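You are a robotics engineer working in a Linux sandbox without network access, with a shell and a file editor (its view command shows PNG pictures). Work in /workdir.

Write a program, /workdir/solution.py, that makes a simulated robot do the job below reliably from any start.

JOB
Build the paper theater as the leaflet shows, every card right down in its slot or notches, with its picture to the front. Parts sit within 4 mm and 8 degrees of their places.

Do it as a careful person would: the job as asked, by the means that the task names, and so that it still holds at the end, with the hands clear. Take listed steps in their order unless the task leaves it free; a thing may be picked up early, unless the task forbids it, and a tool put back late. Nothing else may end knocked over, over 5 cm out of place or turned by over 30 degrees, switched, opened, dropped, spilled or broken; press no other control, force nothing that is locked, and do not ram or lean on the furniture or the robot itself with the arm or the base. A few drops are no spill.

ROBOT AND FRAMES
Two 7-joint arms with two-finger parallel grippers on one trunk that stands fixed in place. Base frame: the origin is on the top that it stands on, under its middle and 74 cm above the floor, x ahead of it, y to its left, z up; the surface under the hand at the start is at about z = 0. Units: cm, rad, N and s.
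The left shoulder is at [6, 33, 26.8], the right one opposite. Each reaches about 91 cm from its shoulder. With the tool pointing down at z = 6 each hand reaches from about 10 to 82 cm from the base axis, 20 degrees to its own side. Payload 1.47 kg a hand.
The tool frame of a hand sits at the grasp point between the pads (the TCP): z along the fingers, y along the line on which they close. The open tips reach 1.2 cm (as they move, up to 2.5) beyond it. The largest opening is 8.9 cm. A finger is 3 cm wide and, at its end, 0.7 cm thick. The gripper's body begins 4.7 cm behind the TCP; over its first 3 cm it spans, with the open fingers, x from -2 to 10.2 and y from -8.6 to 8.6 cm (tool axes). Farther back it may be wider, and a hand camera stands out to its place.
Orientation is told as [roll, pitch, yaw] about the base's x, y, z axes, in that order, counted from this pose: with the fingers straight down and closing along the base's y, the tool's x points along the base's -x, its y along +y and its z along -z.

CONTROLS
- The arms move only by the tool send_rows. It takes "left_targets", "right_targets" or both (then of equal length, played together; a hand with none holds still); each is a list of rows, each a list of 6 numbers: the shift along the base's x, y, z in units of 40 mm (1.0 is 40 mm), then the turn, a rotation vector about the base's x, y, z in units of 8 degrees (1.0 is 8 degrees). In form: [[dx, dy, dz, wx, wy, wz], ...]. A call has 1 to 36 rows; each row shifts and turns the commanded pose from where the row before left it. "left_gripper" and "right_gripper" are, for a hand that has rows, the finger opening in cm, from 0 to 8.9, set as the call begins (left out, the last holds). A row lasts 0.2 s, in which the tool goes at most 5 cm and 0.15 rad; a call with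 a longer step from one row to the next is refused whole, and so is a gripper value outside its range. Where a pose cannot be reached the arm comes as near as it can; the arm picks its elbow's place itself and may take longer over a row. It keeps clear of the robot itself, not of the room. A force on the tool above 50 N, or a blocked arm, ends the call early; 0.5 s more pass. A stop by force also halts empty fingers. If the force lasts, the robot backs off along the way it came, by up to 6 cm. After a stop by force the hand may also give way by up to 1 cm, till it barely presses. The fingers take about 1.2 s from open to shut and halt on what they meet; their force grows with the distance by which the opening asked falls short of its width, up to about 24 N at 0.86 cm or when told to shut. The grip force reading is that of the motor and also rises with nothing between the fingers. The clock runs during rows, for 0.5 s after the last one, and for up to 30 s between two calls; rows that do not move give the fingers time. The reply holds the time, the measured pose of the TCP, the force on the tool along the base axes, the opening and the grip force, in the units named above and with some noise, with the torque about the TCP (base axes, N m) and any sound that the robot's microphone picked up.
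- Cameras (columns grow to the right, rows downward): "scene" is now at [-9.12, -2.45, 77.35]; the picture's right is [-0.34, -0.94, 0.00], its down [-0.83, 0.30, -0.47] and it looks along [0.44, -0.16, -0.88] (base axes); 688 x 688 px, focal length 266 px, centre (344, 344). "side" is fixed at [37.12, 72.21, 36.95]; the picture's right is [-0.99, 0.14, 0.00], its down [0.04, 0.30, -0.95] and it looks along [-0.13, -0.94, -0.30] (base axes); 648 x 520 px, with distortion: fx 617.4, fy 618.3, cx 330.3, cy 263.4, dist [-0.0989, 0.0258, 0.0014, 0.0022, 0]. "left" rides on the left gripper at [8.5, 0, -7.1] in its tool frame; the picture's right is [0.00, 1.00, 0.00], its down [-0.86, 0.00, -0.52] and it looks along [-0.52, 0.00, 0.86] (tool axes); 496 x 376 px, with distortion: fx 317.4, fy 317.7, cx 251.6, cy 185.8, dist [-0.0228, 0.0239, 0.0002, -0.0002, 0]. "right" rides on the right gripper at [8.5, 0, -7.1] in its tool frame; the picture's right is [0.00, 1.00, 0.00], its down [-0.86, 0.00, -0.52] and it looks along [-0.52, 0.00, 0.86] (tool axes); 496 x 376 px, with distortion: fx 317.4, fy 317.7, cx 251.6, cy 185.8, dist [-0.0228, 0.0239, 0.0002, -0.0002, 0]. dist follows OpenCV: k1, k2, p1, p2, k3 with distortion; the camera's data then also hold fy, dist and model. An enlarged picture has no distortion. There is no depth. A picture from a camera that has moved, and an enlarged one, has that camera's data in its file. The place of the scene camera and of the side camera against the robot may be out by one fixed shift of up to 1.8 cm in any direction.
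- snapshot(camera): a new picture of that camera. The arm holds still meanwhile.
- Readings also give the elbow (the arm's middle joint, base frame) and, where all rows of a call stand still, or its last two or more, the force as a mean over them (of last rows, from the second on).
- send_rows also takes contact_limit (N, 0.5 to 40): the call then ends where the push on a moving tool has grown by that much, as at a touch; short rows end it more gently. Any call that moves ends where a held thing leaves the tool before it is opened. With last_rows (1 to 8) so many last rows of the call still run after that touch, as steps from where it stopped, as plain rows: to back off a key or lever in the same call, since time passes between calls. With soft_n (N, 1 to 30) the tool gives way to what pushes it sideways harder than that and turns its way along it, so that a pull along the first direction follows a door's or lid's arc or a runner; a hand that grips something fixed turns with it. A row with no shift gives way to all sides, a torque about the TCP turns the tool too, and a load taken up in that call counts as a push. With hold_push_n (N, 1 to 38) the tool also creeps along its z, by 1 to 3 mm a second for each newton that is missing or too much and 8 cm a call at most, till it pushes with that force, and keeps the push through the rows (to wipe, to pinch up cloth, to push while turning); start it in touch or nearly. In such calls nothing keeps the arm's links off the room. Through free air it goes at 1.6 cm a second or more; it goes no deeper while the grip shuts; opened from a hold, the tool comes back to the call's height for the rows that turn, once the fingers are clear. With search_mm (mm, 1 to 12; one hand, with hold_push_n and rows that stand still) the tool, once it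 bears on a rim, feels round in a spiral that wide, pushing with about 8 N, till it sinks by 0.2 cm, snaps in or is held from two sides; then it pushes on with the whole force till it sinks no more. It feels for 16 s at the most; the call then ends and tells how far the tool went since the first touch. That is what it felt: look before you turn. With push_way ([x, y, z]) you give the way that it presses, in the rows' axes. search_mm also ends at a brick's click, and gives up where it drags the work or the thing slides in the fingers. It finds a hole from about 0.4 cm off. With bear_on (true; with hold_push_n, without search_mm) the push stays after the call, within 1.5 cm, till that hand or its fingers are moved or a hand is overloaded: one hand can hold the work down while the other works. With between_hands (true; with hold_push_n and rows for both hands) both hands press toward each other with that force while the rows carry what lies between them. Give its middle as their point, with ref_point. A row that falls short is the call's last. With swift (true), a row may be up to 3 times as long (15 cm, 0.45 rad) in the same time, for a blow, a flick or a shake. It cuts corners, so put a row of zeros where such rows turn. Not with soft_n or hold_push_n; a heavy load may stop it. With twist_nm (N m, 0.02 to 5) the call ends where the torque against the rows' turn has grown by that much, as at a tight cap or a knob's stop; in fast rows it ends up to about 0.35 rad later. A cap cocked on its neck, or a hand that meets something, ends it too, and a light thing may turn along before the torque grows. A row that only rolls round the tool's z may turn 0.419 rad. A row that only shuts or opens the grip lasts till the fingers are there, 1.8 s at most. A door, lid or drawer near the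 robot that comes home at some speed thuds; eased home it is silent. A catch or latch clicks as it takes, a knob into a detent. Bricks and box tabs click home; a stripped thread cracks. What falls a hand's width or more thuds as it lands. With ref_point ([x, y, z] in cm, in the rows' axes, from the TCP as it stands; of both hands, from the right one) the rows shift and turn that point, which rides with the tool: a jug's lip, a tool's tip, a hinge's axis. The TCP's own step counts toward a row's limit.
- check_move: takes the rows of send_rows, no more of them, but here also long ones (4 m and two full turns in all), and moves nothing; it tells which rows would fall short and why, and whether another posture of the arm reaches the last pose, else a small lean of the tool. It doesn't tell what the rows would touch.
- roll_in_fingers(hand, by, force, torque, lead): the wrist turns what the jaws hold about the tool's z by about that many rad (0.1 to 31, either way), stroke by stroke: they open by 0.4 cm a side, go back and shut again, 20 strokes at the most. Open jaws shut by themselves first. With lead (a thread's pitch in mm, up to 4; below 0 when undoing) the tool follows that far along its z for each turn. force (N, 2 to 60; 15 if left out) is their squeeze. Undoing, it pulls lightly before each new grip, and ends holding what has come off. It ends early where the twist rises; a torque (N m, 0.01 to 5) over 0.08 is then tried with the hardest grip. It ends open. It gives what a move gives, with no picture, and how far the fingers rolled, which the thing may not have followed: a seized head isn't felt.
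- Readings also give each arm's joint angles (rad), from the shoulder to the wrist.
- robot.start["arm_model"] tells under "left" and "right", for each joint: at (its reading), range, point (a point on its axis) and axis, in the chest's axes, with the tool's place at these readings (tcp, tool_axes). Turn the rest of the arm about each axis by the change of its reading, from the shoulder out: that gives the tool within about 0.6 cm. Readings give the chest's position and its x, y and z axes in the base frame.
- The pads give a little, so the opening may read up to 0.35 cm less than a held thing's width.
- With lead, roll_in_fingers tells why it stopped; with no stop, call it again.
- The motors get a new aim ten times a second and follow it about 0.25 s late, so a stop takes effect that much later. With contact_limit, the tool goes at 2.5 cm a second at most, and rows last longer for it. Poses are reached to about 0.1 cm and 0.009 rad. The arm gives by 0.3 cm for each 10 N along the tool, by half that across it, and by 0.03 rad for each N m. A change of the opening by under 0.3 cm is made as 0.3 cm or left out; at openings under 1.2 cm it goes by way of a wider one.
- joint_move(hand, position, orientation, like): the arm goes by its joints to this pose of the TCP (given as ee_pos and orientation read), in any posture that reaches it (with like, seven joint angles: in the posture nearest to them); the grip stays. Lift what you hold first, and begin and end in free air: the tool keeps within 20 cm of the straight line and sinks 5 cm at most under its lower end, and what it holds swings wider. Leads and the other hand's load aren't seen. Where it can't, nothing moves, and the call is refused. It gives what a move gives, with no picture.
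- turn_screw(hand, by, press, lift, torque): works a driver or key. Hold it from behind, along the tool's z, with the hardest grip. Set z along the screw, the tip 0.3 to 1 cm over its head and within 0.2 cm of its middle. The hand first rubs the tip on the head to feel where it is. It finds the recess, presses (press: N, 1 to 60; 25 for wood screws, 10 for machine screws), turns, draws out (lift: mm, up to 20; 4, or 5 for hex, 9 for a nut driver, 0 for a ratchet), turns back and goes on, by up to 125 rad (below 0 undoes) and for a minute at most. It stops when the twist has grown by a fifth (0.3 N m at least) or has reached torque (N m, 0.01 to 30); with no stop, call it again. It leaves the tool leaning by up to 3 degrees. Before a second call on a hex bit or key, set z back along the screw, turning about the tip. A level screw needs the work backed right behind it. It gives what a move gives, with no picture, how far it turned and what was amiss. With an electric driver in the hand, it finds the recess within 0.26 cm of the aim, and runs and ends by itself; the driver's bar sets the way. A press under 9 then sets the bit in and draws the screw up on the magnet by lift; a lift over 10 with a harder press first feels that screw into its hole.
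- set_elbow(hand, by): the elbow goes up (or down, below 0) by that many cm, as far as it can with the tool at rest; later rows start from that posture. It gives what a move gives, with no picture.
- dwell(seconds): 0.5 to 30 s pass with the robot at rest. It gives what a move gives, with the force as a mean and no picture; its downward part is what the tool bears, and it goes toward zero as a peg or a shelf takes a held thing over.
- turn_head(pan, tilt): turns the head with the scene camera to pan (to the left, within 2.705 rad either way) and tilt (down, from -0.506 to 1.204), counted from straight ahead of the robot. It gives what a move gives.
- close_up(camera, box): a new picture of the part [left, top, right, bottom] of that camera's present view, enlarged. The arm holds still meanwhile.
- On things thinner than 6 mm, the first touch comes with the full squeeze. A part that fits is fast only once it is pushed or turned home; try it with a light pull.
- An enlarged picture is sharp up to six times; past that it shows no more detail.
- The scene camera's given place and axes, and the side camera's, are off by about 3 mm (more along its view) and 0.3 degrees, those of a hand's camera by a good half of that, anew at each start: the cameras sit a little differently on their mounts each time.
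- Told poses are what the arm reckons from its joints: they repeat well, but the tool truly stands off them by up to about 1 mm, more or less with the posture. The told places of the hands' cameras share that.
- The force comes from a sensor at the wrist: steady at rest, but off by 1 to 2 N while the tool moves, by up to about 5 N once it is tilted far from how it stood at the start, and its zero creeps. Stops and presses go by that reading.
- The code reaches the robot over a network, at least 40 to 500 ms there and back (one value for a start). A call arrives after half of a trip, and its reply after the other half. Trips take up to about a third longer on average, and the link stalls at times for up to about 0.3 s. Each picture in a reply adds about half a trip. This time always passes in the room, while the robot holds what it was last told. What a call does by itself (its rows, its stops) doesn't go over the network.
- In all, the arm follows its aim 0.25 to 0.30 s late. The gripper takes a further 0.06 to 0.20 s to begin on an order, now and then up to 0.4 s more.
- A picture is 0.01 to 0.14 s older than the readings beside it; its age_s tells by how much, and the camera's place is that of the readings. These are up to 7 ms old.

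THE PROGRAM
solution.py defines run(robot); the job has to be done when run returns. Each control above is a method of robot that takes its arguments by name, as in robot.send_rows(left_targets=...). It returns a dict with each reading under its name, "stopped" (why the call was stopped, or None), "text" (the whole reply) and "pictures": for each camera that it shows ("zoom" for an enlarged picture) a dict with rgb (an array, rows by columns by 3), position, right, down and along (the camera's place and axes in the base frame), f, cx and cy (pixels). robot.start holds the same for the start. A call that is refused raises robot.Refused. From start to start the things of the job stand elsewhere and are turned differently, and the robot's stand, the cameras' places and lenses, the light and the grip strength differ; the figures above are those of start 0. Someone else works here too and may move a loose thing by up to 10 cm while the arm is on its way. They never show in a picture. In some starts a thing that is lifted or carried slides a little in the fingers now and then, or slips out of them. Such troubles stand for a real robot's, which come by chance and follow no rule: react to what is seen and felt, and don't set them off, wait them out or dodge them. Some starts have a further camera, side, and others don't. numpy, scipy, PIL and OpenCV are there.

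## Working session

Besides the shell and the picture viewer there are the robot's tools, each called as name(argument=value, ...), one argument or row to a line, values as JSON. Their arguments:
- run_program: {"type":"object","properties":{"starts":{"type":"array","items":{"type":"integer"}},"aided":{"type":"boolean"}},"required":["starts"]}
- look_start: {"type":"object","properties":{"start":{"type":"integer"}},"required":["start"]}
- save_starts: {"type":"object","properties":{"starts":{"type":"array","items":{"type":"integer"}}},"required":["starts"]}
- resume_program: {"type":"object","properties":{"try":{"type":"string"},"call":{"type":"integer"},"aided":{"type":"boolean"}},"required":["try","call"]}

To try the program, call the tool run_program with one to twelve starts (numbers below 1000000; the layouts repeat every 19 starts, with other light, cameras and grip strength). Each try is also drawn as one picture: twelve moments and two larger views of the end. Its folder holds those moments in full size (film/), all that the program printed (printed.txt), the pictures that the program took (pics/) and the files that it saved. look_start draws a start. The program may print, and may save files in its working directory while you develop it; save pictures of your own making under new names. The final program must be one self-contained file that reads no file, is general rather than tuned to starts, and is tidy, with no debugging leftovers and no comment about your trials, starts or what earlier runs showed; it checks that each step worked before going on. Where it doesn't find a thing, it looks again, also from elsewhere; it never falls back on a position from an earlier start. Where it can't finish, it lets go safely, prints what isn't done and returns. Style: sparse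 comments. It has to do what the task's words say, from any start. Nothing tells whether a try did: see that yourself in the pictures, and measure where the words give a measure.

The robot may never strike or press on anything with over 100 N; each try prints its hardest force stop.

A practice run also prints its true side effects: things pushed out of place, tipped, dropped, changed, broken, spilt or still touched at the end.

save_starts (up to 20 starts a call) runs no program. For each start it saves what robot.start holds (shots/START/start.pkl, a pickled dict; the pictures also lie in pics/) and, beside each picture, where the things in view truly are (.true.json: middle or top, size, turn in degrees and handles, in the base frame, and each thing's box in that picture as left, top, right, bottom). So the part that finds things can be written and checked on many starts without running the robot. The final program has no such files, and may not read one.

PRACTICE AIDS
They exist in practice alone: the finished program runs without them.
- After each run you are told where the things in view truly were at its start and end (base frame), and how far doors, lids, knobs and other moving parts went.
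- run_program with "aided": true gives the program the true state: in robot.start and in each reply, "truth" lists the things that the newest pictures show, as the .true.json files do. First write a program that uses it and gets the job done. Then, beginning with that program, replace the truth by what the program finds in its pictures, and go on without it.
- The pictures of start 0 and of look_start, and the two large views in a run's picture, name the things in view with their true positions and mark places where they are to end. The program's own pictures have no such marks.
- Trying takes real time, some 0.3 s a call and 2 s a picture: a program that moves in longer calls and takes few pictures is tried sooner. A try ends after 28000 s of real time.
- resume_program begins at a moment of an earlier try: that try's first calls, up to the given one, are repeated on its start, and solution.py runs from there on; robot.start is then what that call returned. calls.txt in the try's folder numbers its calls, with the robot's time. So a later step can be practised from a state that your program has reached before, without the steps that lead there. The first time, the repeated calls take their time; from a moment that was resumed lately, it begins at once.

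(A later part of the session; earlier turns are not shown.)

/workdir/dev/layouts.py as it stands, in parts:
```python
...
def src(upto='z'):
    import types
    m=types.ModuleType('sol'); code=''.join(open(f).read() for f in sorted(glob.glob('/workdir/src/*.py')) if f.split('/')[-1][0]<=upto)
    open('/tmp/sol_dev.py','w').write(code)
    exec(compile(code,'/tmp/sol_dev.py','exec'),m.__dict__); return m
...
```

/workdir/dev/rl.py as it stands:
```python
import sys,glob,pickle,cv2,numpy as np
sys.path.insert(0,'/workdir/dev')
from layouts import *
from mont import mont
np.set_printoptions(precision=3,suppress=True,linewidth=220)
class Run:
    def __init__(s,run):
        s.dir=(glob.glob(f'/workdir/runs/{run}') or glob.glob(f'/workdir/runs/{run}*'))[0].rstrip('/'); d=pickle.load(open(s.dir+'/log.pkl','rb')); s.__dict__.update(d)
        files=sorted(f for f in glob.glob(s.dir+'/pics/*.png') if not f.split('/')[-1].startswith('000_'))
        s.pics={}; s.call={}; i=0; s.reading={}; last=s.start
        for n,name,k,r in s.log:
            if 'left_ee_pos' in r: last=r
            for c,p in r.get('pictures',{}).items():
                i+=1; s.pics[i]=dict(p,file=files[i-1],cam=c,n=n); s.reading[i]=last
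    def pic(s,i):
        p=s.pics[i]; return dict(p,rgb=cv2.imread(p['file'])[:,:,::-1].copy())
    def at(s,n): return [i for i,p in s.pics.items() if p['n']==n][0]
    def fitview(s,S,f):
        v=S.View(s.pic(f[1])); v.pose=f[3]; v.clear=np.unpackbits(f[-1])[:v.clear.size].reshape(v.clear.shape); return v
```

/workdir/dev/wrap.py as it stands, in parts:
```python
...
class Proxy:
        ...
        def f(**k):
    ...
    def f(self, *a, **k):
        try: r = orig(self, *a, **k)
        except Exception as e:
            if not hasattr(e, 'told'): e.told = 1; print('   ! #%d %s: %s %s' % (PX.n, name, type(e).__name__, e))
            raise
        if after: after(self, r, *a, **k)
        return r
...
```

```bash
cd /workdir; cat > dev/keep.py <<'E'
# keeps the inspection pictures of runs as jpeg in one small file per run
import sys; sys.path.insert(0,'dev')
from rl import *
import os
os.makedirs('keep',exist_ok=True)
for d in sorted(glob.glob(f'runs/{sys.argv[1]}*')):
    run=d.split('/')[-1]; R=Run(run+'/'); ids=sorted({f[1] for f in R.fits if f[0]=='insp'})
    pickle.dump({i:cv2.imencode('.png',R.pic(i)['rgb'])[1] for i in ids},open(f'keep/{run}.pkl','wb')); print(run,ids)
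E
sed -i "s#s.dir=glob.glob(f'/workdir/runs/{run}\*')\[0\]#s.dir=(glob.glob(f'/workdir/runs/{run}') or glob.glob(f'/workdir/runs/{run}*'))[0].rstrip('/')#" dev/rl.py; python3 dev/keep.py 034; cat src/c_vision2.py
```

```text
034_start1 [84, 85, 86, 87, 88, 114, 115, 116, 117, 118]
034_start11 [57, 58, 59, 60, 61, 87, 88, 89, 90, 91]
034_start12 [90, 91, 92, 93, 94, 120, 121, 122, 123, 124]
034_start14 [57, 58, 59, 60, 61, 87, 88, 89, 90, 91]
034_start15 [69, 70, 71, 72, 73, 99, 100, 101, 102, 103]
034_start16 [59, 60, 61, 62, 63, 89, 90, 91, 92, 93]
034_start17 [57, 58, 59, 60, 61, 91, 92, 93, 94, 95]


# ---------------------------------------------------------------- finding a fallen card

SLOT_KIND, HIDING_KIND = 4, 5
CELL = 0.35
IN_PLANE = np.array([1, 0.1, 1, 0.1, 1, 0.1])
GRID = np.array([144, 144, 60])


def sight_lines(view):
    """Unit vectors along every second pixel's line of sight."""
    rows, columns = np.mgrid[:view.rgb.shape[0]:2, :view.rgb.shape[1]:2]
    flat = (np.stack([columns, rows], -1) - view.centre) / view.focal
    flat = cv2.undistortPoints(flat.reshape(-1, 1, 2), np.eye(3), np.array(view.lens, float)).reshape(flat.shape)
    lines = np.insert(flat, 2, 1, axis=-1) @ view.pose[:3, :3].T
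    return (lines / norm(lines)[..., None]).astype(np.float32)


def over_slots(board, local, half_width):
    return np.any([(np.abs(local[..., 0] - u) < half + half_width - MOUTH) & (np.abs(local[..., 1] - v) < half_width)
                   for u, v, half in board.slots], 0)


def known_hits(eye, lines, boards, cards, spheres):
    """For the table (kind 0), each board (1 to 3) and all else that is known: how far lines of sight go to it."""
    yield 0, -eye[2] / np.minimum(lines[..., 2], -1e-3)
    for kind, board in enumerate(boards, 1):
        local, origin = lines @ board.pose[:3, :3] + 1e-9, apply(inverse(board.pose), eye)
        box = np.array([(-board.half_size[0], -board.half_size[1], 0), (*board.half_size, board.top)])
        ends = (box - origin)[:, None, None] / local
        near, far = ends.min(0).max(-1), ends.max(0).min(-1)
        reach = np.where(near < far, near, np.inf)
        yield kind, reach
        yield SLOT_KIND, np.where(over_slots(board, origin + near[..., None] * local, MOUTH), reach - 0.01, np.inf)
    for card in cards:
        local, origin = lines @ card.berth.pose[:3, :3] + 1e-9, apply(inverse(card.berth.pose), eye)
        widened = cv2.dilate(np.pad(card.mask, 5), np.ones((5, 5)))
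        for side in np.linspace(-1, 1, 5) * (0.25 + 0.02 * card.height):
            reach = (side - origin[1]) / local[..., 1]
            pixels = ((origin + reach[..., None] * local)[..., ::2] * 10 + (105, 5)).astype(np.float32)
            yield HIDING_KIND, np.where(cv2.remap(widened, pixels, None, cv2.INTER_NEAREST) & (reach > 0), reach, np.inf)
    for *centre, radius in spheres[norm(spheres[:, :3] - eye) > spheres[:, 3] + 3]:
        along = lines @ (centre - eye)
        inside = radius ** 2 + along ** 2 - norm(centre - eye) ** 2
        yield HIDING_KIND, np.where((inside > 0) & (along > 0), along - np.sqrt(np.abs(inside)), np.inf)


def grown(mask, size):
    return cv2.dilate(mask.astype(np.uint8), np.ones((size, size))) > 0


class Sighting:
    """A view compared with the known scene, at half its resolution."""

    def __init__(self, view, boards, cards, spheres, middle):
        self.view, eye, lines = view, view.pose[:3, 3], sight_lines(view)
        self.depth = np.where(view.clear[::2, ::2], np.inf, 0).astype(np.float32)
        self.kinds = np.full(self.depth.shape, HIDING_KIND, np.uint8)
        for kind, reach in known_hits(eye, lines, boards, cards, spheres):
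            self.kinds[reach < self.depth] = kind
            self.depth = np.minimum(self.depth, reach, dtype=np.float32)
        colours = np.log(cv2.GaussianBlur(view.rgb, (0, 0), 0.8) + 8)
        self.strange = self.strangeness(colours[::2, ::2], norm((eye + lines * self.depth[..., None] - middle)[..., :2]) < 26)
        slope = np.hypot(*(norm(cv2.Sobel(colours, -1, *way)) for way in ((1, 0), (0, 1)))) / 8
        slope = cv2.dilate(slope, np.ones((5, 5)))[::2, ::2]
        self.plain = (cv2.morphologyEx(self.kinds, cv2.MORPH_GRADIENT, np.ones((3, 3))) == 0) & (self.kinds < SLOT_KIND)
        self.edgy = np.tanh((slope - 1.5 * np.median(slope) - 0.02) / 0.06) * ~grown(~self.plain, 3)

    def strangeness(self, colours, near):
        """From -1 where the table's, a board's or a slot's own colour shows to 1 where it does not; 0 if unknown."""
        shade = colours.mean(-1)
        tint = colours - shade[..., None]
        strange, judged = np.ones(shade.shape, np.float32), np.zeros(shade.shape, bool)
        for kind in range(SLOT_KIND):
            region = self.kinds == kind
            sample = near & ~grown(~region, 3)
            if sample.sum() < 80:
                continue
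            light = shade - np.median(shade[sample])
            terms = np.stack([np.ones_like(light), np.clip(light, -1.2, 0.3)], -1)
            off = norm(tint - np.median(tint[sample], axis=0))
            for _ in range(3):
                alike = sample & (off < 2.5 * np.median(off[sample]))
                usual = np.linalg.solve(terms[alike].T @ terms[alike] + np.diag([0, 3.0]), terms[alike].T @ tint[alike])
                off = norm(tint - terms @ usual)
            odd = np.clip(off / (1.6 * np.median(off[sample]) + 0.015 + 0.05 * short_of(light, -0.3)) - 1.8, -1, 1)
            odd = np.maximum(odd, np.clip((np.abs(light) - 0.6) / 0.3, -1, 0.3 if kind else -1))
            around = grown(region, 5)
            if kind:
                slots = around & (self.kinds == SLOT_KIND)
                odd[slots] = np.clip((cv2.erode(light, np.ones((3, 3))) + 0.45) / 0.2, -1, 1)[slots]
                region |= slots
            strange[around] = np.minimum(strange, odd)[around]
            judged |= region
        rims = grown(self.kinds == 0, 3) & grown((self.kinds > 0) & (self.kinds < SLOT_KIND), 3)
        return np.where(rims, np.minimum(strange, 0), strange) * judged

    def shows_things_at(self, points):
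        things = grown(~grown(self.strange < 0.3, 3), 7)
        return self.at(points, things)[1] > 0

    def at(self, points, *maps):
        """Which of a grid of points are in front of the known scene, and the maps' values there."""
        pixels = (self.view.project(points) / 2).astype(np.float32)
        depth, *values = (cv2.remap(np.float32(one), pixels, None, cv2.INTER_NEAREST) for one in (self.depth, *maps))
        return norm(points - self.view.pose[:3, 3]) < depth + 0.4, *values


def spread_over(points, count):
    return points[np.linspace(0, len(points) - 1, count).astype(int)]


class Hunt:
    """The search for a card round a place: its sightings vote in a grid for what is inside, outside and on it."""

    def __init__(self, card, middle, boards, overview):
        self.card, self.middle, self.boards, self.sightings = card, middle, boards, []
        self.centre = card.centre
        self.corner = np.r_[np.subtract(middle[:2], GRID[:2] * CELL / 2), -2 * CELL]
        self.cells = (np.indices(GRID, np.float32).reshape(3, -1, GRID[2]).transpose(1, 2, 0) + 0.5) * CELL + self.corner
        self.votes = np.zeros((3, *self.cells.shape[:2]), np.float32)
        self.free = ~overview.shows_things_at(self.cells)
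        self.solid = self.cells[..., 2] < -CELL / 2
        for board in boards:
            local = apply(inverse(board.pose), self.cells)
            self.solid |= ((np.abs(local[..., :2]) < np.subtract(board.half_size, 0.3)).all(-1)
                           & (local[..., 2] < board.top - 0.3) & ~over_slots(board, local, 0.55))
        rim, outward = outline_samples(card.loops, 0.2)
        ring = upright(rim + 0.6 * outward)
        ring = ring[norm(ring[:, None] - upright(rim)).min(1) > 0.5]
        self.probes = np.vstack([spread_over(points, 60) for points in (card.inside, ring, upright(rim))]) - self.centre

    def add(self, sighting):
        self.sightings.append(sighting)
        strange = sighting.strange
        if self.card.is_like_wood:
            strange = np.where((sighting.kinds > 0) & (sighting.kinds < SLOT_KIND), np.maximum(strange, 0.15 * strange), strange)
        in_sight, strange, edgy = sighting.at(self.cells, strange, sighting.edgy)
        self.votes += (in_sight & self.free) * np.array([strange, -np.maximum(strange, 0) - 0.7 * np.maximum(edgy, 0), edgy])

    def guesses(self, random, count):
        """Poses of the card's middle: anyhow where the votes are, flat on any top, and along the slots."""
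        poses = np.tile(np.eye(4), (3, count, 1, 1))
        anyhow, flat, slotted = poses
        inside = (self.votes[0] * ~self.solid).reshape(GRID)
        weights = np.maximum(inside - np.maximum(uniform_filter(inside, 21), 0), 0.01).ravel().astype(float) ** 3
        a, b, c = self.cells.reshape(-1, 3)[random.choice(len(weights), (3, count), p=weights / weights.sum())]
        normal = np.cross(b - a, c - a) + random.normal(size=(count, 3))
        across = np.cross(normal, random.normal(size=(count, 3)))
        for column, axis in enumerate((across, normal, np.cross(across, normal))):
            anyhow[:, :3, column] = axis / norm(axis)[:, None]
        anyhow[:, :3, 3] = a - (anyhow[:, :3, :3] @ self.probes[random.integers(60, size=count), :, None])[..., 0]
        angles = np.stack([random.choice([-1, 1], count) * np.pi / 2, random.uniform(-np.pi, np.pi, count)], 1)
        flat[:, :3, :3] = Rotation.from_euler("xz", angles).as_matrix()
        flat[:, :3, 3] = anyhow[:, :3, 3]
        flat[count // 2:, :2, 3] = self.corner[:2] + CELL * GRID[:2] * random.uniform(0.15, 0.85, (count - count // 2, 2))
        flat[:, 2, 3] = top_under(self.boards, flat[:, :3, 3]) + HALF_THICK
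        slots = np.array([board.pose @ shift(u, v, board.top - 1.4) for board in self.boards for u, v, _ in board.slots])
        angles = np.stack([random.uniform(-np.pi, np.pi, count) * random.integers(2, size=count),
                           random.integers(2, size=count) * np.pi], 1)
        slotted[:, :3, :3] = Rotation.from_euler("yz", angles).as_matrix()
        slotted[:, 0, 3] = random.uniform(-9, 9, count)
        slotted[:, 2, 3] = -(slotted[:, 2, :3] @ self.probes[120:].T).min(1)
        slotted[:] = slots[random.integers(len(slots), size=count)] @ slotted
        return poses

    def scores(self, votes, poses):
        poses = (shift(*-self.corner) @ poses).astype(np.float32) / CELL
        cells = poses[:, :3, :3] @ np.float32(self.probes.T) + poses[:, :3, 3:]
        x, y, z = (np.clip(cells[:, axis].astype(np.int32), 0, GRID[axis] - 1) for axis in range(3))
        return votes[np.repeat([0, 1, 2], 60), x, y, z].sum(1) / 60

    def candidates(self):
        """The best guesses of each sort climb the votes by random steps; yields those that end unlike each other."""
        random = np.random.default_rng(len(self.sightings))
        sharp = self.votes / len(self.sightings)
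        sharp[0] -= 2 * self.solid + 0.008 * norm(self.cells[..., :2] - self.middle[:2])
        sharp = np.pad(sharp.reshape(3, *GRID)[:, 1:-1, 1:-1, :-1], ((0, 0), (1, 1), (1, 1), (0, 1)), constant_values=-0.3)
        soft = gaussian_filter(sharp, (0, 0.9, 0.9, 0.9))
        arms = np.sqrt(np.sum(self.probes ** 2, 1).mean() - np.mean(self.probes ** 2, 0)) + 0.5
        for poses, freedom in zip(self.guesses(random, 50000), (np.ones(6), IN_PLANE, IN_PLANE)):
            scores = np.concatenate([self.scores(soft, part) for part in np.array_split(poses, 12)])
            for votes, kept, rounds, step in ((soft, 2000, 20, 0.7), (soft, 400, 40, 0.4), (sharp, 80, 100, 0.2)):
                poses = poses[self.unlike(poses, scores, kept, 0.6 + step)]
                scores = self.scores(votes, poses)
                for _ in range(rounds):
                    moves = random.normal(size=(len(poses), 6)) * random.integers(2, size=(len(poses), 6)) * step * freedom
                    steps = np.tile(np.eye(4), (len(poses), 1, 1))
                    steps[:, :3, :3], steps[:, :3, 3] = Rotation.from_rotvec(moves[:, 3:] / arms).as_matrix(), moves[:, :3]
                    tried = poses @ steps
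                    new = self.scores(votes, tried)
                    poses[new > scores], scores = tried[new > scores], np.maximum(new, scores)
            for best in {*self.unlike(poses, scores, 6, 0.8), *self.unlike(poses, scores, 10, 3)}:
                yield poses[best] @ shift(*-self.centre), scores[best]

    def unlike(self, poses, scores, count, apart):
        """The best poses, without those that are close to a better one."""
        order = np.argsort(-scores)[:4 * count + 200]
        marks = (poses[order, :3] @ np.insert(self.probes[120::15], 3, 1, axis=1).T).reshape(len(order), -1)
        pairs = KDTree(marks).query_pairs(2 * apart, output_type="ndarray")
        return np.delete(order, pairs.max(1))[:count]

    def fitted(self, pose, prior):
        """Fits the card's edges in all the sightings at once."""
        middle = CARD_PLANE @ shift(self.centre[0], self.centre[2])
        plane, total = pose @ middle, np.zeros(6)
        for reach in (0.7, 0.5, 0.35, 0.25, 0.18):
            rows, offs, shown, telling = [np.zeros((0, 6))], [[]], [np.zeros(0, bool)], [[]]
            for sighting in self.sightings:
                eye = sighting.view.eye(plane)
                edges = card_edges(self.card, sighting.view.eye(plane @ inverse(middle) @ CARD_PLANE))
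                edges = edges._replace(points=edges.points - (self.centre[0], self.centre[2], 0))
                edges = chosen(edges, sighting.at(apply(plane, edges.points[None]))[0][0])
                if abs(eye[2]) > 0.2 * norm(eye) and len(edges.points):
                    seen, off, shows = nearest_edges(sighting.view, plane, edges, None, reach)
                    lever = levers(seen, eye)
                    rows.append(lever / norm(lever[:, :3])[:, None])
                    offs.append(off / norm(lever[:, :3]))
                    shown.append(shows)
                    near_face = seen.points[:, 2] * eye[2] > 0
                    telling.append(near_face * sighting.at(apply(plane, seen.points[None]), sighting.plain)[1][0] if len(off) else [])
            rows, offs, shown = np.vstack(rows), np.concatenate(offs), np.concatenate(shown)
            move = robust_solve(rows[shown], offs[shown], 0.3 * reach, prior, total)
            total += move
            plane = plane @ nudge(move)
        telling = np.concatenate(telling)
        good = telling @ (shown & (np.abs(offs - rows @ move) < 0.09))
        return Fit(plane @ inverse(middle), good / (telling.sum() + 25), good)

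    def fits(self):
        """The candidates, fitted freely and, where they lie low, flat on what is under them, with their ranks."""
        for guess, score in self.candidates():
            pose, quality, _ = self.fitted(guess, (0.5, 0.5, 0.5, 0.1, 0.1, 0.1))
            yield quality + score / 3, pose
            centre, normal = apply(pose, self.centre), pose[:3, 1] * np.sign(pose[2, 1])
            level = top_under(self.boards, centre) + HALF_THICK
            if normal[2] > 0.85 and abs(centre[2] - level) < 1.2:
                righting = np.cross(normal, (0, 0, 1)) / np.sinc(math.acos(min(normal[2], 1)) / np.pi)
                flat = shift(*centre[:2], level) @ turn(*righting) @ shift(*-centre) @ pose
                pose, quality, _ = self.fitted(flat, (0.5, 0.5, 1e-4, 1e-5, 1e-5, 0.1))
                if top_under(self.boards, apply(pose, self.card.inside)).max() < level:
                    yield quality + score / 3 + 0.08, pose

    def unsteadiness(self, pose, props):
        """From 0 to 1, by how far the card's middle lies outside of the places where something bears it."""
        points = apply(pose, self.card.points)
        borne = np.minimum(points[:, 2] - top_under(self.boards, points), props.query(points)[0] - 0.2) < 0.55
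        if not borne.any():
            return 1
        hull = cv2.convexHull(np.float32(points[borne, :2]))
        return np.clip(-cv2.pointPolygonTest(hull, apply(pose, self.centre)[:2].tolist(), True) - 0.8, 0, 1)

    def verdict(self, standing, doubted):
        """The likeliest pose, its rank and its lead; an unsteady pose, or one that came to nothing, ranks lower."""
        props = KDTree(np.vstack([(0, 0, 0)] + [apply(card.berth.pose, card.points) for card in standing]))
        ranked = [(rank - 0.2 * self.unsteadiness(pose, props) - 0.08 * sum(self.card.mismatch(pose, other) < 0.3 for other in doubted), pose)
                  for rank, pose in self.fits()]
        rank, pose = max(ranked, key=lambda item: item[0])
        rival = max([other_rank for other_rank, other in ranked if self.card.mismatch(pose, other) > 1.5], default=0)
        return pose, rank, rank - rival


def top_under(boards, points):
    """The height of the board or table under points."""
    return np.max([board.top * (np.abs(apply(inverse(board.pose), points)[..., :2]) < board.half_size).all(-1)
                   for board in boards], 0)
```

```bash
cd /workdir; awk '/^== hill/{c++} c>=1' runs/034_start1/log.txt | head -64 | cut -c1-150; grep -E "head (left|right)|camera_fix" runs/034_start1/log.txt
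```

```text
== hill #86 t212 left cost 1.4 lean -36 u -9.7
  #91 look (27.36 26.76 -77.28°) q1.00 n103 reach 1.5 d(0.21 -0.59 -0.01°)
  #93 look (27.39 26.79 -77.25°) q1.00 n75 reach 0 d(-0.03 0.03 0.03°)
  #100 show q0.98 d [-0.002 -0.   ] 0.40° raw [-0.01 -0.15]
  #105 look (29.41 1.69 -14.14°) q1.00 n223 reach 0 d(0.06 -0.07 -0.18°)
  #107 look (29.35 1.72 -14.18°) q1.00 n146 reach 0 d(-0.06 0.01 -0.04°)
    #108 line STOP z2.27 err [0.02 0.03 0.42] [ 0. -3.  4.] F [0.4, -0.1, 0.4] 0.29 3.5
    #111 line STOP z2.24 err [ 0.05 -0.08  0.39] [-0. -3. -3.] F [0.5, 0.1, 0.5] 0.31 3.5
    #114 line STOP z2.76 err [ 0.11 -0.09  0.94] [-3. -3. -1.] F [0.5, -0.1, -0.1] 0.29 3.5
    #117 line STOP z2.30 err [ 0.02 -0.    0.45] [-3. -3. -1.] F [0.1, 0.2, -0.3] 0.29 3.5
    #120 line STOP z2.69 err [ 0.04 -0.01  0.85] [ 4.  1. -1.] F [0.0, -0.9, 0.2] 0.29 3.5
    #123 line STOP z2.24 err [-0.   -0.06  0.37] [-3. -1.  0.] F [0.7, -1.0, 0.1] 0.29 3.5
    #126 line STOP z2.72 err [-0.01 -0.05  0.91] [-4.  0. -0.] F [-0.3, -0.5, 0.2] 0.29 3.5
    #129 line STOP z2.27 err [0.01 0.08 0.4 ] [ 4.  1. -1.] F [0.5, -0.1, 0.3] 0.29 3.5
    #132 line STOP z2.71 err [ 0.04 -0.06  0.89] [-5.  1.  1.] F [0.0, -0.7, 0.1] 0.29 3.5
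   ! #133 feed_in: Trouble the card does not go in
   REFUSED #135 joint_move left [ 1.18 -1.46 -0.    2.4  -0.12  1.29  1.81] it found no way there; nothing moved
   REFUSED #137 joint_move left [ 1.18 -1.46 -0.    2.4  -0.12  1.29  1.81] it found no way there; nothing moved
  #143 show q0.96 d [-0.007  0.09 ] -0.07° raw [-0.01  0.09]
  #148 look (29.26 1.94 -14.36°) q1.00 n222 reach 0 d(-0.14 0.19 -0.18°)
  #150 look (29.19 1.94 -14.40°) q1.00 n145 reach 0 d(-0.06 -0.01 -0.04°)
    #151 line STOP z2.36 err [ 0.04 -0.01  0.51] [-1. -9.  2.] F [0.4, 0.1, 0.0] 0.29 3.5
    #154 line STOP z2.27 err [ 0.06 -0.08  0.41] [-2.  1. -1.] F [0.4, -1.6, 0.3] 0.31 3.5
    #157 line STOP z2.76 err [ 0.03 -0.08  0.94] [-2.  1. -1.] F [-0.1, -0.1, 0.5] 0.29 3.5
    #160 line STOP z2.73 err [0.12 0.06 0.87] [-0.  0.  2.] F [-0.2, -0.4, -0.4] 0.29 3.5
    #163 line STOP z2.76 err [ 0.06 -0.08  0.93] [-0.  0.  2.] F [0.2, -0.3, 0.1] 0.29 3.5
    #166 line STOP z2.30 err [ 0.05 -0.08  0.43] [-2. -2.  1.] F [0.5, -1.3, 0.3] 0.31 3.5
    #169 line STOP z2.75 err [ 0.03 -0.07  0.94] [-0. -1.  0.] F [0.0, -0.7, -0.1] 0.29 3.5
    #172 line STOP z2.30 err [0.05 0.07 0.43] [-0. -1.  1.] F [0.5, -0.6, -0.1] 0.29 3.5
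    #175 line STOP z2.78 err [ 0.06 -0.02  0.95] [-0. -1.  1.] F [0.0, -0.8, 0.2] 0.29 3.5
   ! #176 feed_in: Trouble the card does not go in
  #182 show q0.97 d [0.004 0.067] 0.01° raw [0.   0.07]
  #187 look (27.34 26.74 -77.25°) q1.00 n98 reach 0 d(0.05 -0.05 -0.00°)
  #189 look (27.38 26.78 -77.29°) q1.00 n88 reach 0 d(-0.04 0.05 -0.04°)
    #190 line ok   z1.52 err [0.06 0.01 0.06] [-1. -1.  3.] F [0.5, -0.2, -0.2] 0.29 3.5
    #191 line STOP z0.64 err [-0.01  0.    0.44] [-8. -5.  3.] F [0.5, -0.8, 0.7] 0.29 8
  fed 0.14
== hill #194 t433 left cost 3.8 lean -30 u -9.7
  #197 look (27.33 26.72 -77.30°) q1.00 n106 reach 0 d(0.05 -0.06 -0.00°)
  #199 look (27.39 26.77 -77.26°) q1.00 n82 reach 0 d(-0.03 0.07 0.04°)
  #206 show q0.95 d [-0.013 -0.   ] 0.27° raw [-0.03  0.02]
  #211 look (29.08 2.18 -14.35°) q1.00 n229 reach 0 d(-0.17 0.21 0.06°)
  #213 look (29.02 2.20 -14.42°) q1.00 n127 reach 0 d(-0.07 -0.00 -0.07°)
    #214 line STOP z2.21 err [ 0.03 -0.04  0.37] [ 1.  1. -1.] F [0.3, -0.1, -0.2] 0.31 3.5
    #217 line STOP z2.26 err [ 0.05 -0.07  0.4 ] [-1. -5.  3.] F [0.3, -0.7, 0.0] 0.29 3.5
    #220 line STOP z2.71 err [0.01 0.05 0.88] [ 1. -3.  4.] F [0.8, -0.6, 0.4] 0.29 3.5
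    #223 line STOP z2.24 err [0.03 0.09 0.37] [ 1. -3.  2.] F [0.3, -0.3, 0.2] 0.29 3.5
    #226 line STOP z2.69 err [ 0.07 -0.11  0.87] [ 2. -3. -6.] F [0.9, -0.4, 0.2] 0.29 3.5
    #229 line STOP z2.53 err [ 0.04 -0.02  0.66] [ 1. -1.  2.] F [0.5, -0.2, -0.7] 0.29 3.5
    #232 line STOP z2.65 err [-0.03  0.01  0.83] [-1.  7.  1.] F [0.2, -0.4, 0.3] 0.29 3.5
    #235 line STOP z2.63 err [0.03 0.   0.77] [ 1. -1.  2.] F [0.2, 0.2, 0.1] 0.29 3.5
    #238 line STOP z2.70 err [0.04 0.05 0.86] [ 1. -0.  2.] F [0.5, -0.5, -0.3] 0.29 3.5
   ! #239 feed_in: Trouble the card does not go in
  #245 show q0.94 d [0.009 0.064] -0.06° raw [0.01 0.06]
  #250 look (29.02 2.38 -14.54°) q1.00 n229 reach 0 d(-0.05 0.18 -0.12°)
  #252 look (28.96 2.39 -14.62°) q1.00 n127 reach 0 d(-0.06 -0.01 -0.08°)
    #253 line STOP z2.33 err [ 0.04 -0.01  0.48] [ 2. -9. -1.] F [0.5, -0.9, 0.2] 0.31 3.5
    #256 line STOP z2.27 err [-0.03 -0.02  0.42] [ 2. -2.  5.] F [0.8, 0.0, 0.3] 0.29 3.5
    #259 line STOP z2.69 err [ 0.02 -0.06  0.87] [-1.  5. -5.] F [-0.1, -0.1, 0.0] 0.29 3.5
    #262 line STOP z2.29 err [0.09 0.05 0.43] [ 3. -1.  5.] F [0.2, -0.1, 0.2] 0.29 3.5
    #265 line STOP z2.73 err [ 0.08 -0.    0.9 ] [ 2. -5.  2.] F [1.0, 0.0, 0.0] 0.29 3.5
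    #268 line STOP z2.23 err [ 0.02 -0.12  0.37] [-3.  3. -1.] F [0.8, -1.5, 0.2] 0.31 3.5
    #271 line STOP z2.74 err [ 0.06 -0.02  0.93] [-0. -4.  1.] F [0.0, 0.0, 1.0] 0.29 3.5
    #274 line STOP z2.29 err [0.03 0.04 0.43] [-0. -4.  1.] F [0.0, -0.4, 0.4] 0.29 3.5
  camera_fix [-0.218  0.104 -0.189] [ 3.633 -3.362 -1.489] (29.44 1.74 -14.08°) q1.00 n1160
  head left [-0.66  -0.463 -1.641] [-0.943 -0.117 -4.334]
  camera_fix [-0.005  0.253 -0.548] [0.058 2.018 1.274] (29.38 1.81 -13.97°) q1.00 n1167
  head right [-0.872 -0.406 -1.485] [-1.737 -1.018 -2.368]
```

```bash
cd /workdir; export OMP_NUM_THREADS=1 OPENBLAS_NUM_THREADS=1; cat src/d_rig.py; cat > /tmp/v.py <<'E'
import sys; sys.path.insert(0,'/workdir/dev')
from rl import *
S=src()
ims=[]
for run,n in (('034_start1',107),('034_start1',213),('034_start12',None),('034_start14',None)):
    R=Run(run)
    if n is None:
        L=open(R.dir+'/log.txt').read().split('== fence')[1].split('\n'); n=[int(l.split()[0][1:]) for l in L if ' look ' in l][3]
    im=R.pic(R.at(n))['rgb']
    ims.append(cv2.resize(im[:,150:350],None,fx=2.4,fy=2.4,interpolation=cv2.INTER_CUBIC))
cv2.imwrite('/tmp/v.png',np.hstack(ims)[:,:,::-1])
E
python3 /tmp/v.py
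```

```text
# ---------------------------------------------------------------- the robot's controls

ROW_UNIT = np.repeat([4, deg(8)], 3)
ROW_GRAIN = np.repeat([0.01, 0.002], 3)


class Rig:
    """The robot's controls and readings in terms of poses."""

    def __init__(self, robot):
        self.robot = robot
        self.state = dict(robot.start)
        self.aim = {hand: self.tool(hand) for hand in HANDS}
        self.head = None

    def call(self, control, **arguments):
        try:
            reply = getattr(self.robot, control)(**arguments)
        except self.robot.Refused as refusal:
            raise Trouble(f"{control} was refused: {refusal}") from refusal
        self.state.update(reply)
        return reply

    def tool(self, hand):
        pose = shift(*self.state[f"{hand}_ee_pos"])
        pose[:3, :3] = Rotation.from_euler("xyz", self.state[f"{hand}_orientation"]).as_matrix()
        return pose @ TOOL_DOWN

    def joints(self, hand):
        return np.array(self.state[f"{hand}_joint angles"])

    def opening(self, hand):
        return self.state[f"{hand}_opening"]

    def rows(self, hand, rows, **options):
        """Sends rows; tells whether all of them were played."""
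        options = {name: value for name, value in options.items() if value is not None}
        for first in range(0, len(rows), 36):
            options[f"{hand}_targets"] = np.asarray(rows[first:first + 36], float).tolist()
            if self.call("send_rows", **options)["stopped"]:
                return False
        return True

    def steps(self, hand, poses, pace):
        """Rows that go straight from pose to pose, so many cm each, and the poses that they pass."""
        rows, passed = [], [self.aim[hand]]
        for end in poses:
            start = passed[-1]
            way, twist = end[:3, 3] - start[:3, 3], rotvec(end @ inverse(start))
            count = max(1, math.ceil(norm(way) / pace), math.ceil(norm(twist) / min(0.12, 0.06 * pace)))
            path = np.round(np.linspace(0, np.r_[way, twist], count + 1) / ROW_GRAIN) * ROW_GRAIN
            rows.extend(np.diff(path, axis=0) / ROW_UNIT)
            passed += [shift(*start[:3, 3]) @ nudge(move) @ shift(*-start[:3, 3]) @ start for move in path[1:]]
        return rows, passed

    def settle(self, hand, aim):
        """Notes where the arm now aims, which its readings show only roughly; tells whether it is there."""
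        there = are_close(aim, self.tool(hand), 0.6, 0.025)
        self.aim[hand] = aim if there else self.tool(hand)
        return there

    def line(self, hand, poses, pace=2.5, limit=None, rest=0):
        """Goes through poses; tells whether it got through without a touch."""
        rows, passed = self.steps(hand, poses, pace)
        if not self.rows(hand, rows + [np.zeros(6)] * rest, contact_limit=limit):
            tool = self.tool(hand)
            nearest = min(passed, key=lambda pose: norm((pose - tool)[:3, 3]) + 20 * norm(rotvec(inverse(pose) @ tool)))
            self.settle(hand, shift(z=tool[2, 3] - nearest[2, 3]) @ nearest)
            return False
        if not self.settle(hand, passed[-1]):
            raise OutOfReach(f"the {hand} arm fell short")
        return True

    def wipe(self, hand, poses, deeper):
        """From a touch, goes through poses while the arm's own give bears down."""
        self.rows(hand, [np.r_[0, 0, -deeper / 2, 0, 0, 0] / ROW_UNIT] * 2)
        self.rows(hand, self.steps(hand, poses, 0.5)[0], contact_limit=24)
        self.aim[hand] = self.tool(hand)

    def rise(self, hand, by, pace=2.5):
        """Lifts the tool as far as it will go."""
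        with contextlib.suppress(OutOfReach):
            self.line(hand, [shift(z=by) @ self.aim[hand]], pace)

    def fingers(self, hand, opening):
        self.rows(hand, [np.zeros(6)] * 3, **{f"{hand}_gripper": opening})

    def pause(self, hand):
        self.rows(hand, [np.zeros(6)])

    def swing(self, hand, pose, posture):
        """Goes by the joints; tells whether it got there unhindered."""
        angles = Rotation.from_matrix((pose @ TOOL_DOWN)[:3, :3]).as_euler("xyz")
        reply = self.call("joint_move", hand=hand, position=pose[:3, 3].tolist(), orientation=angles.tolist(),
                          like=posture.tolist())
        return self.settle(hand, pose) and not reply["stopped"]

    def felt_a_drop(self):
        return "left the tool" in (self.state.get("stopped") or "")

    def snapshot(self, camera):
        return View(self.call("snapshot", camera=camera)["pictures"][camera])

    def face_the_table(self):
        self.call("turn_head", pan=0.0, tilt=1.0)
        self.head = self.snapshot("scene")

    def close_up(self, points):
        """An enlarged scene picture that takes in some points."""
        pixels = self.head.project(points)
        size = np.array(self.head.rgb.shape[1::-1])
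        half = np.clip(np.ptp(pixels, axis=0).max() / 2, size.min() / 12, size.min() / 2)
        middle = np.clip((pixels.min(0) + pixels.max(0)) / 2, half, size - half)
        box = np.round(np.r_[middle - half, middle + half]).astype(int).tolist()
        return View(self.call("close_up", camera="scene", box=box)["pictures"]["zoom"])
```

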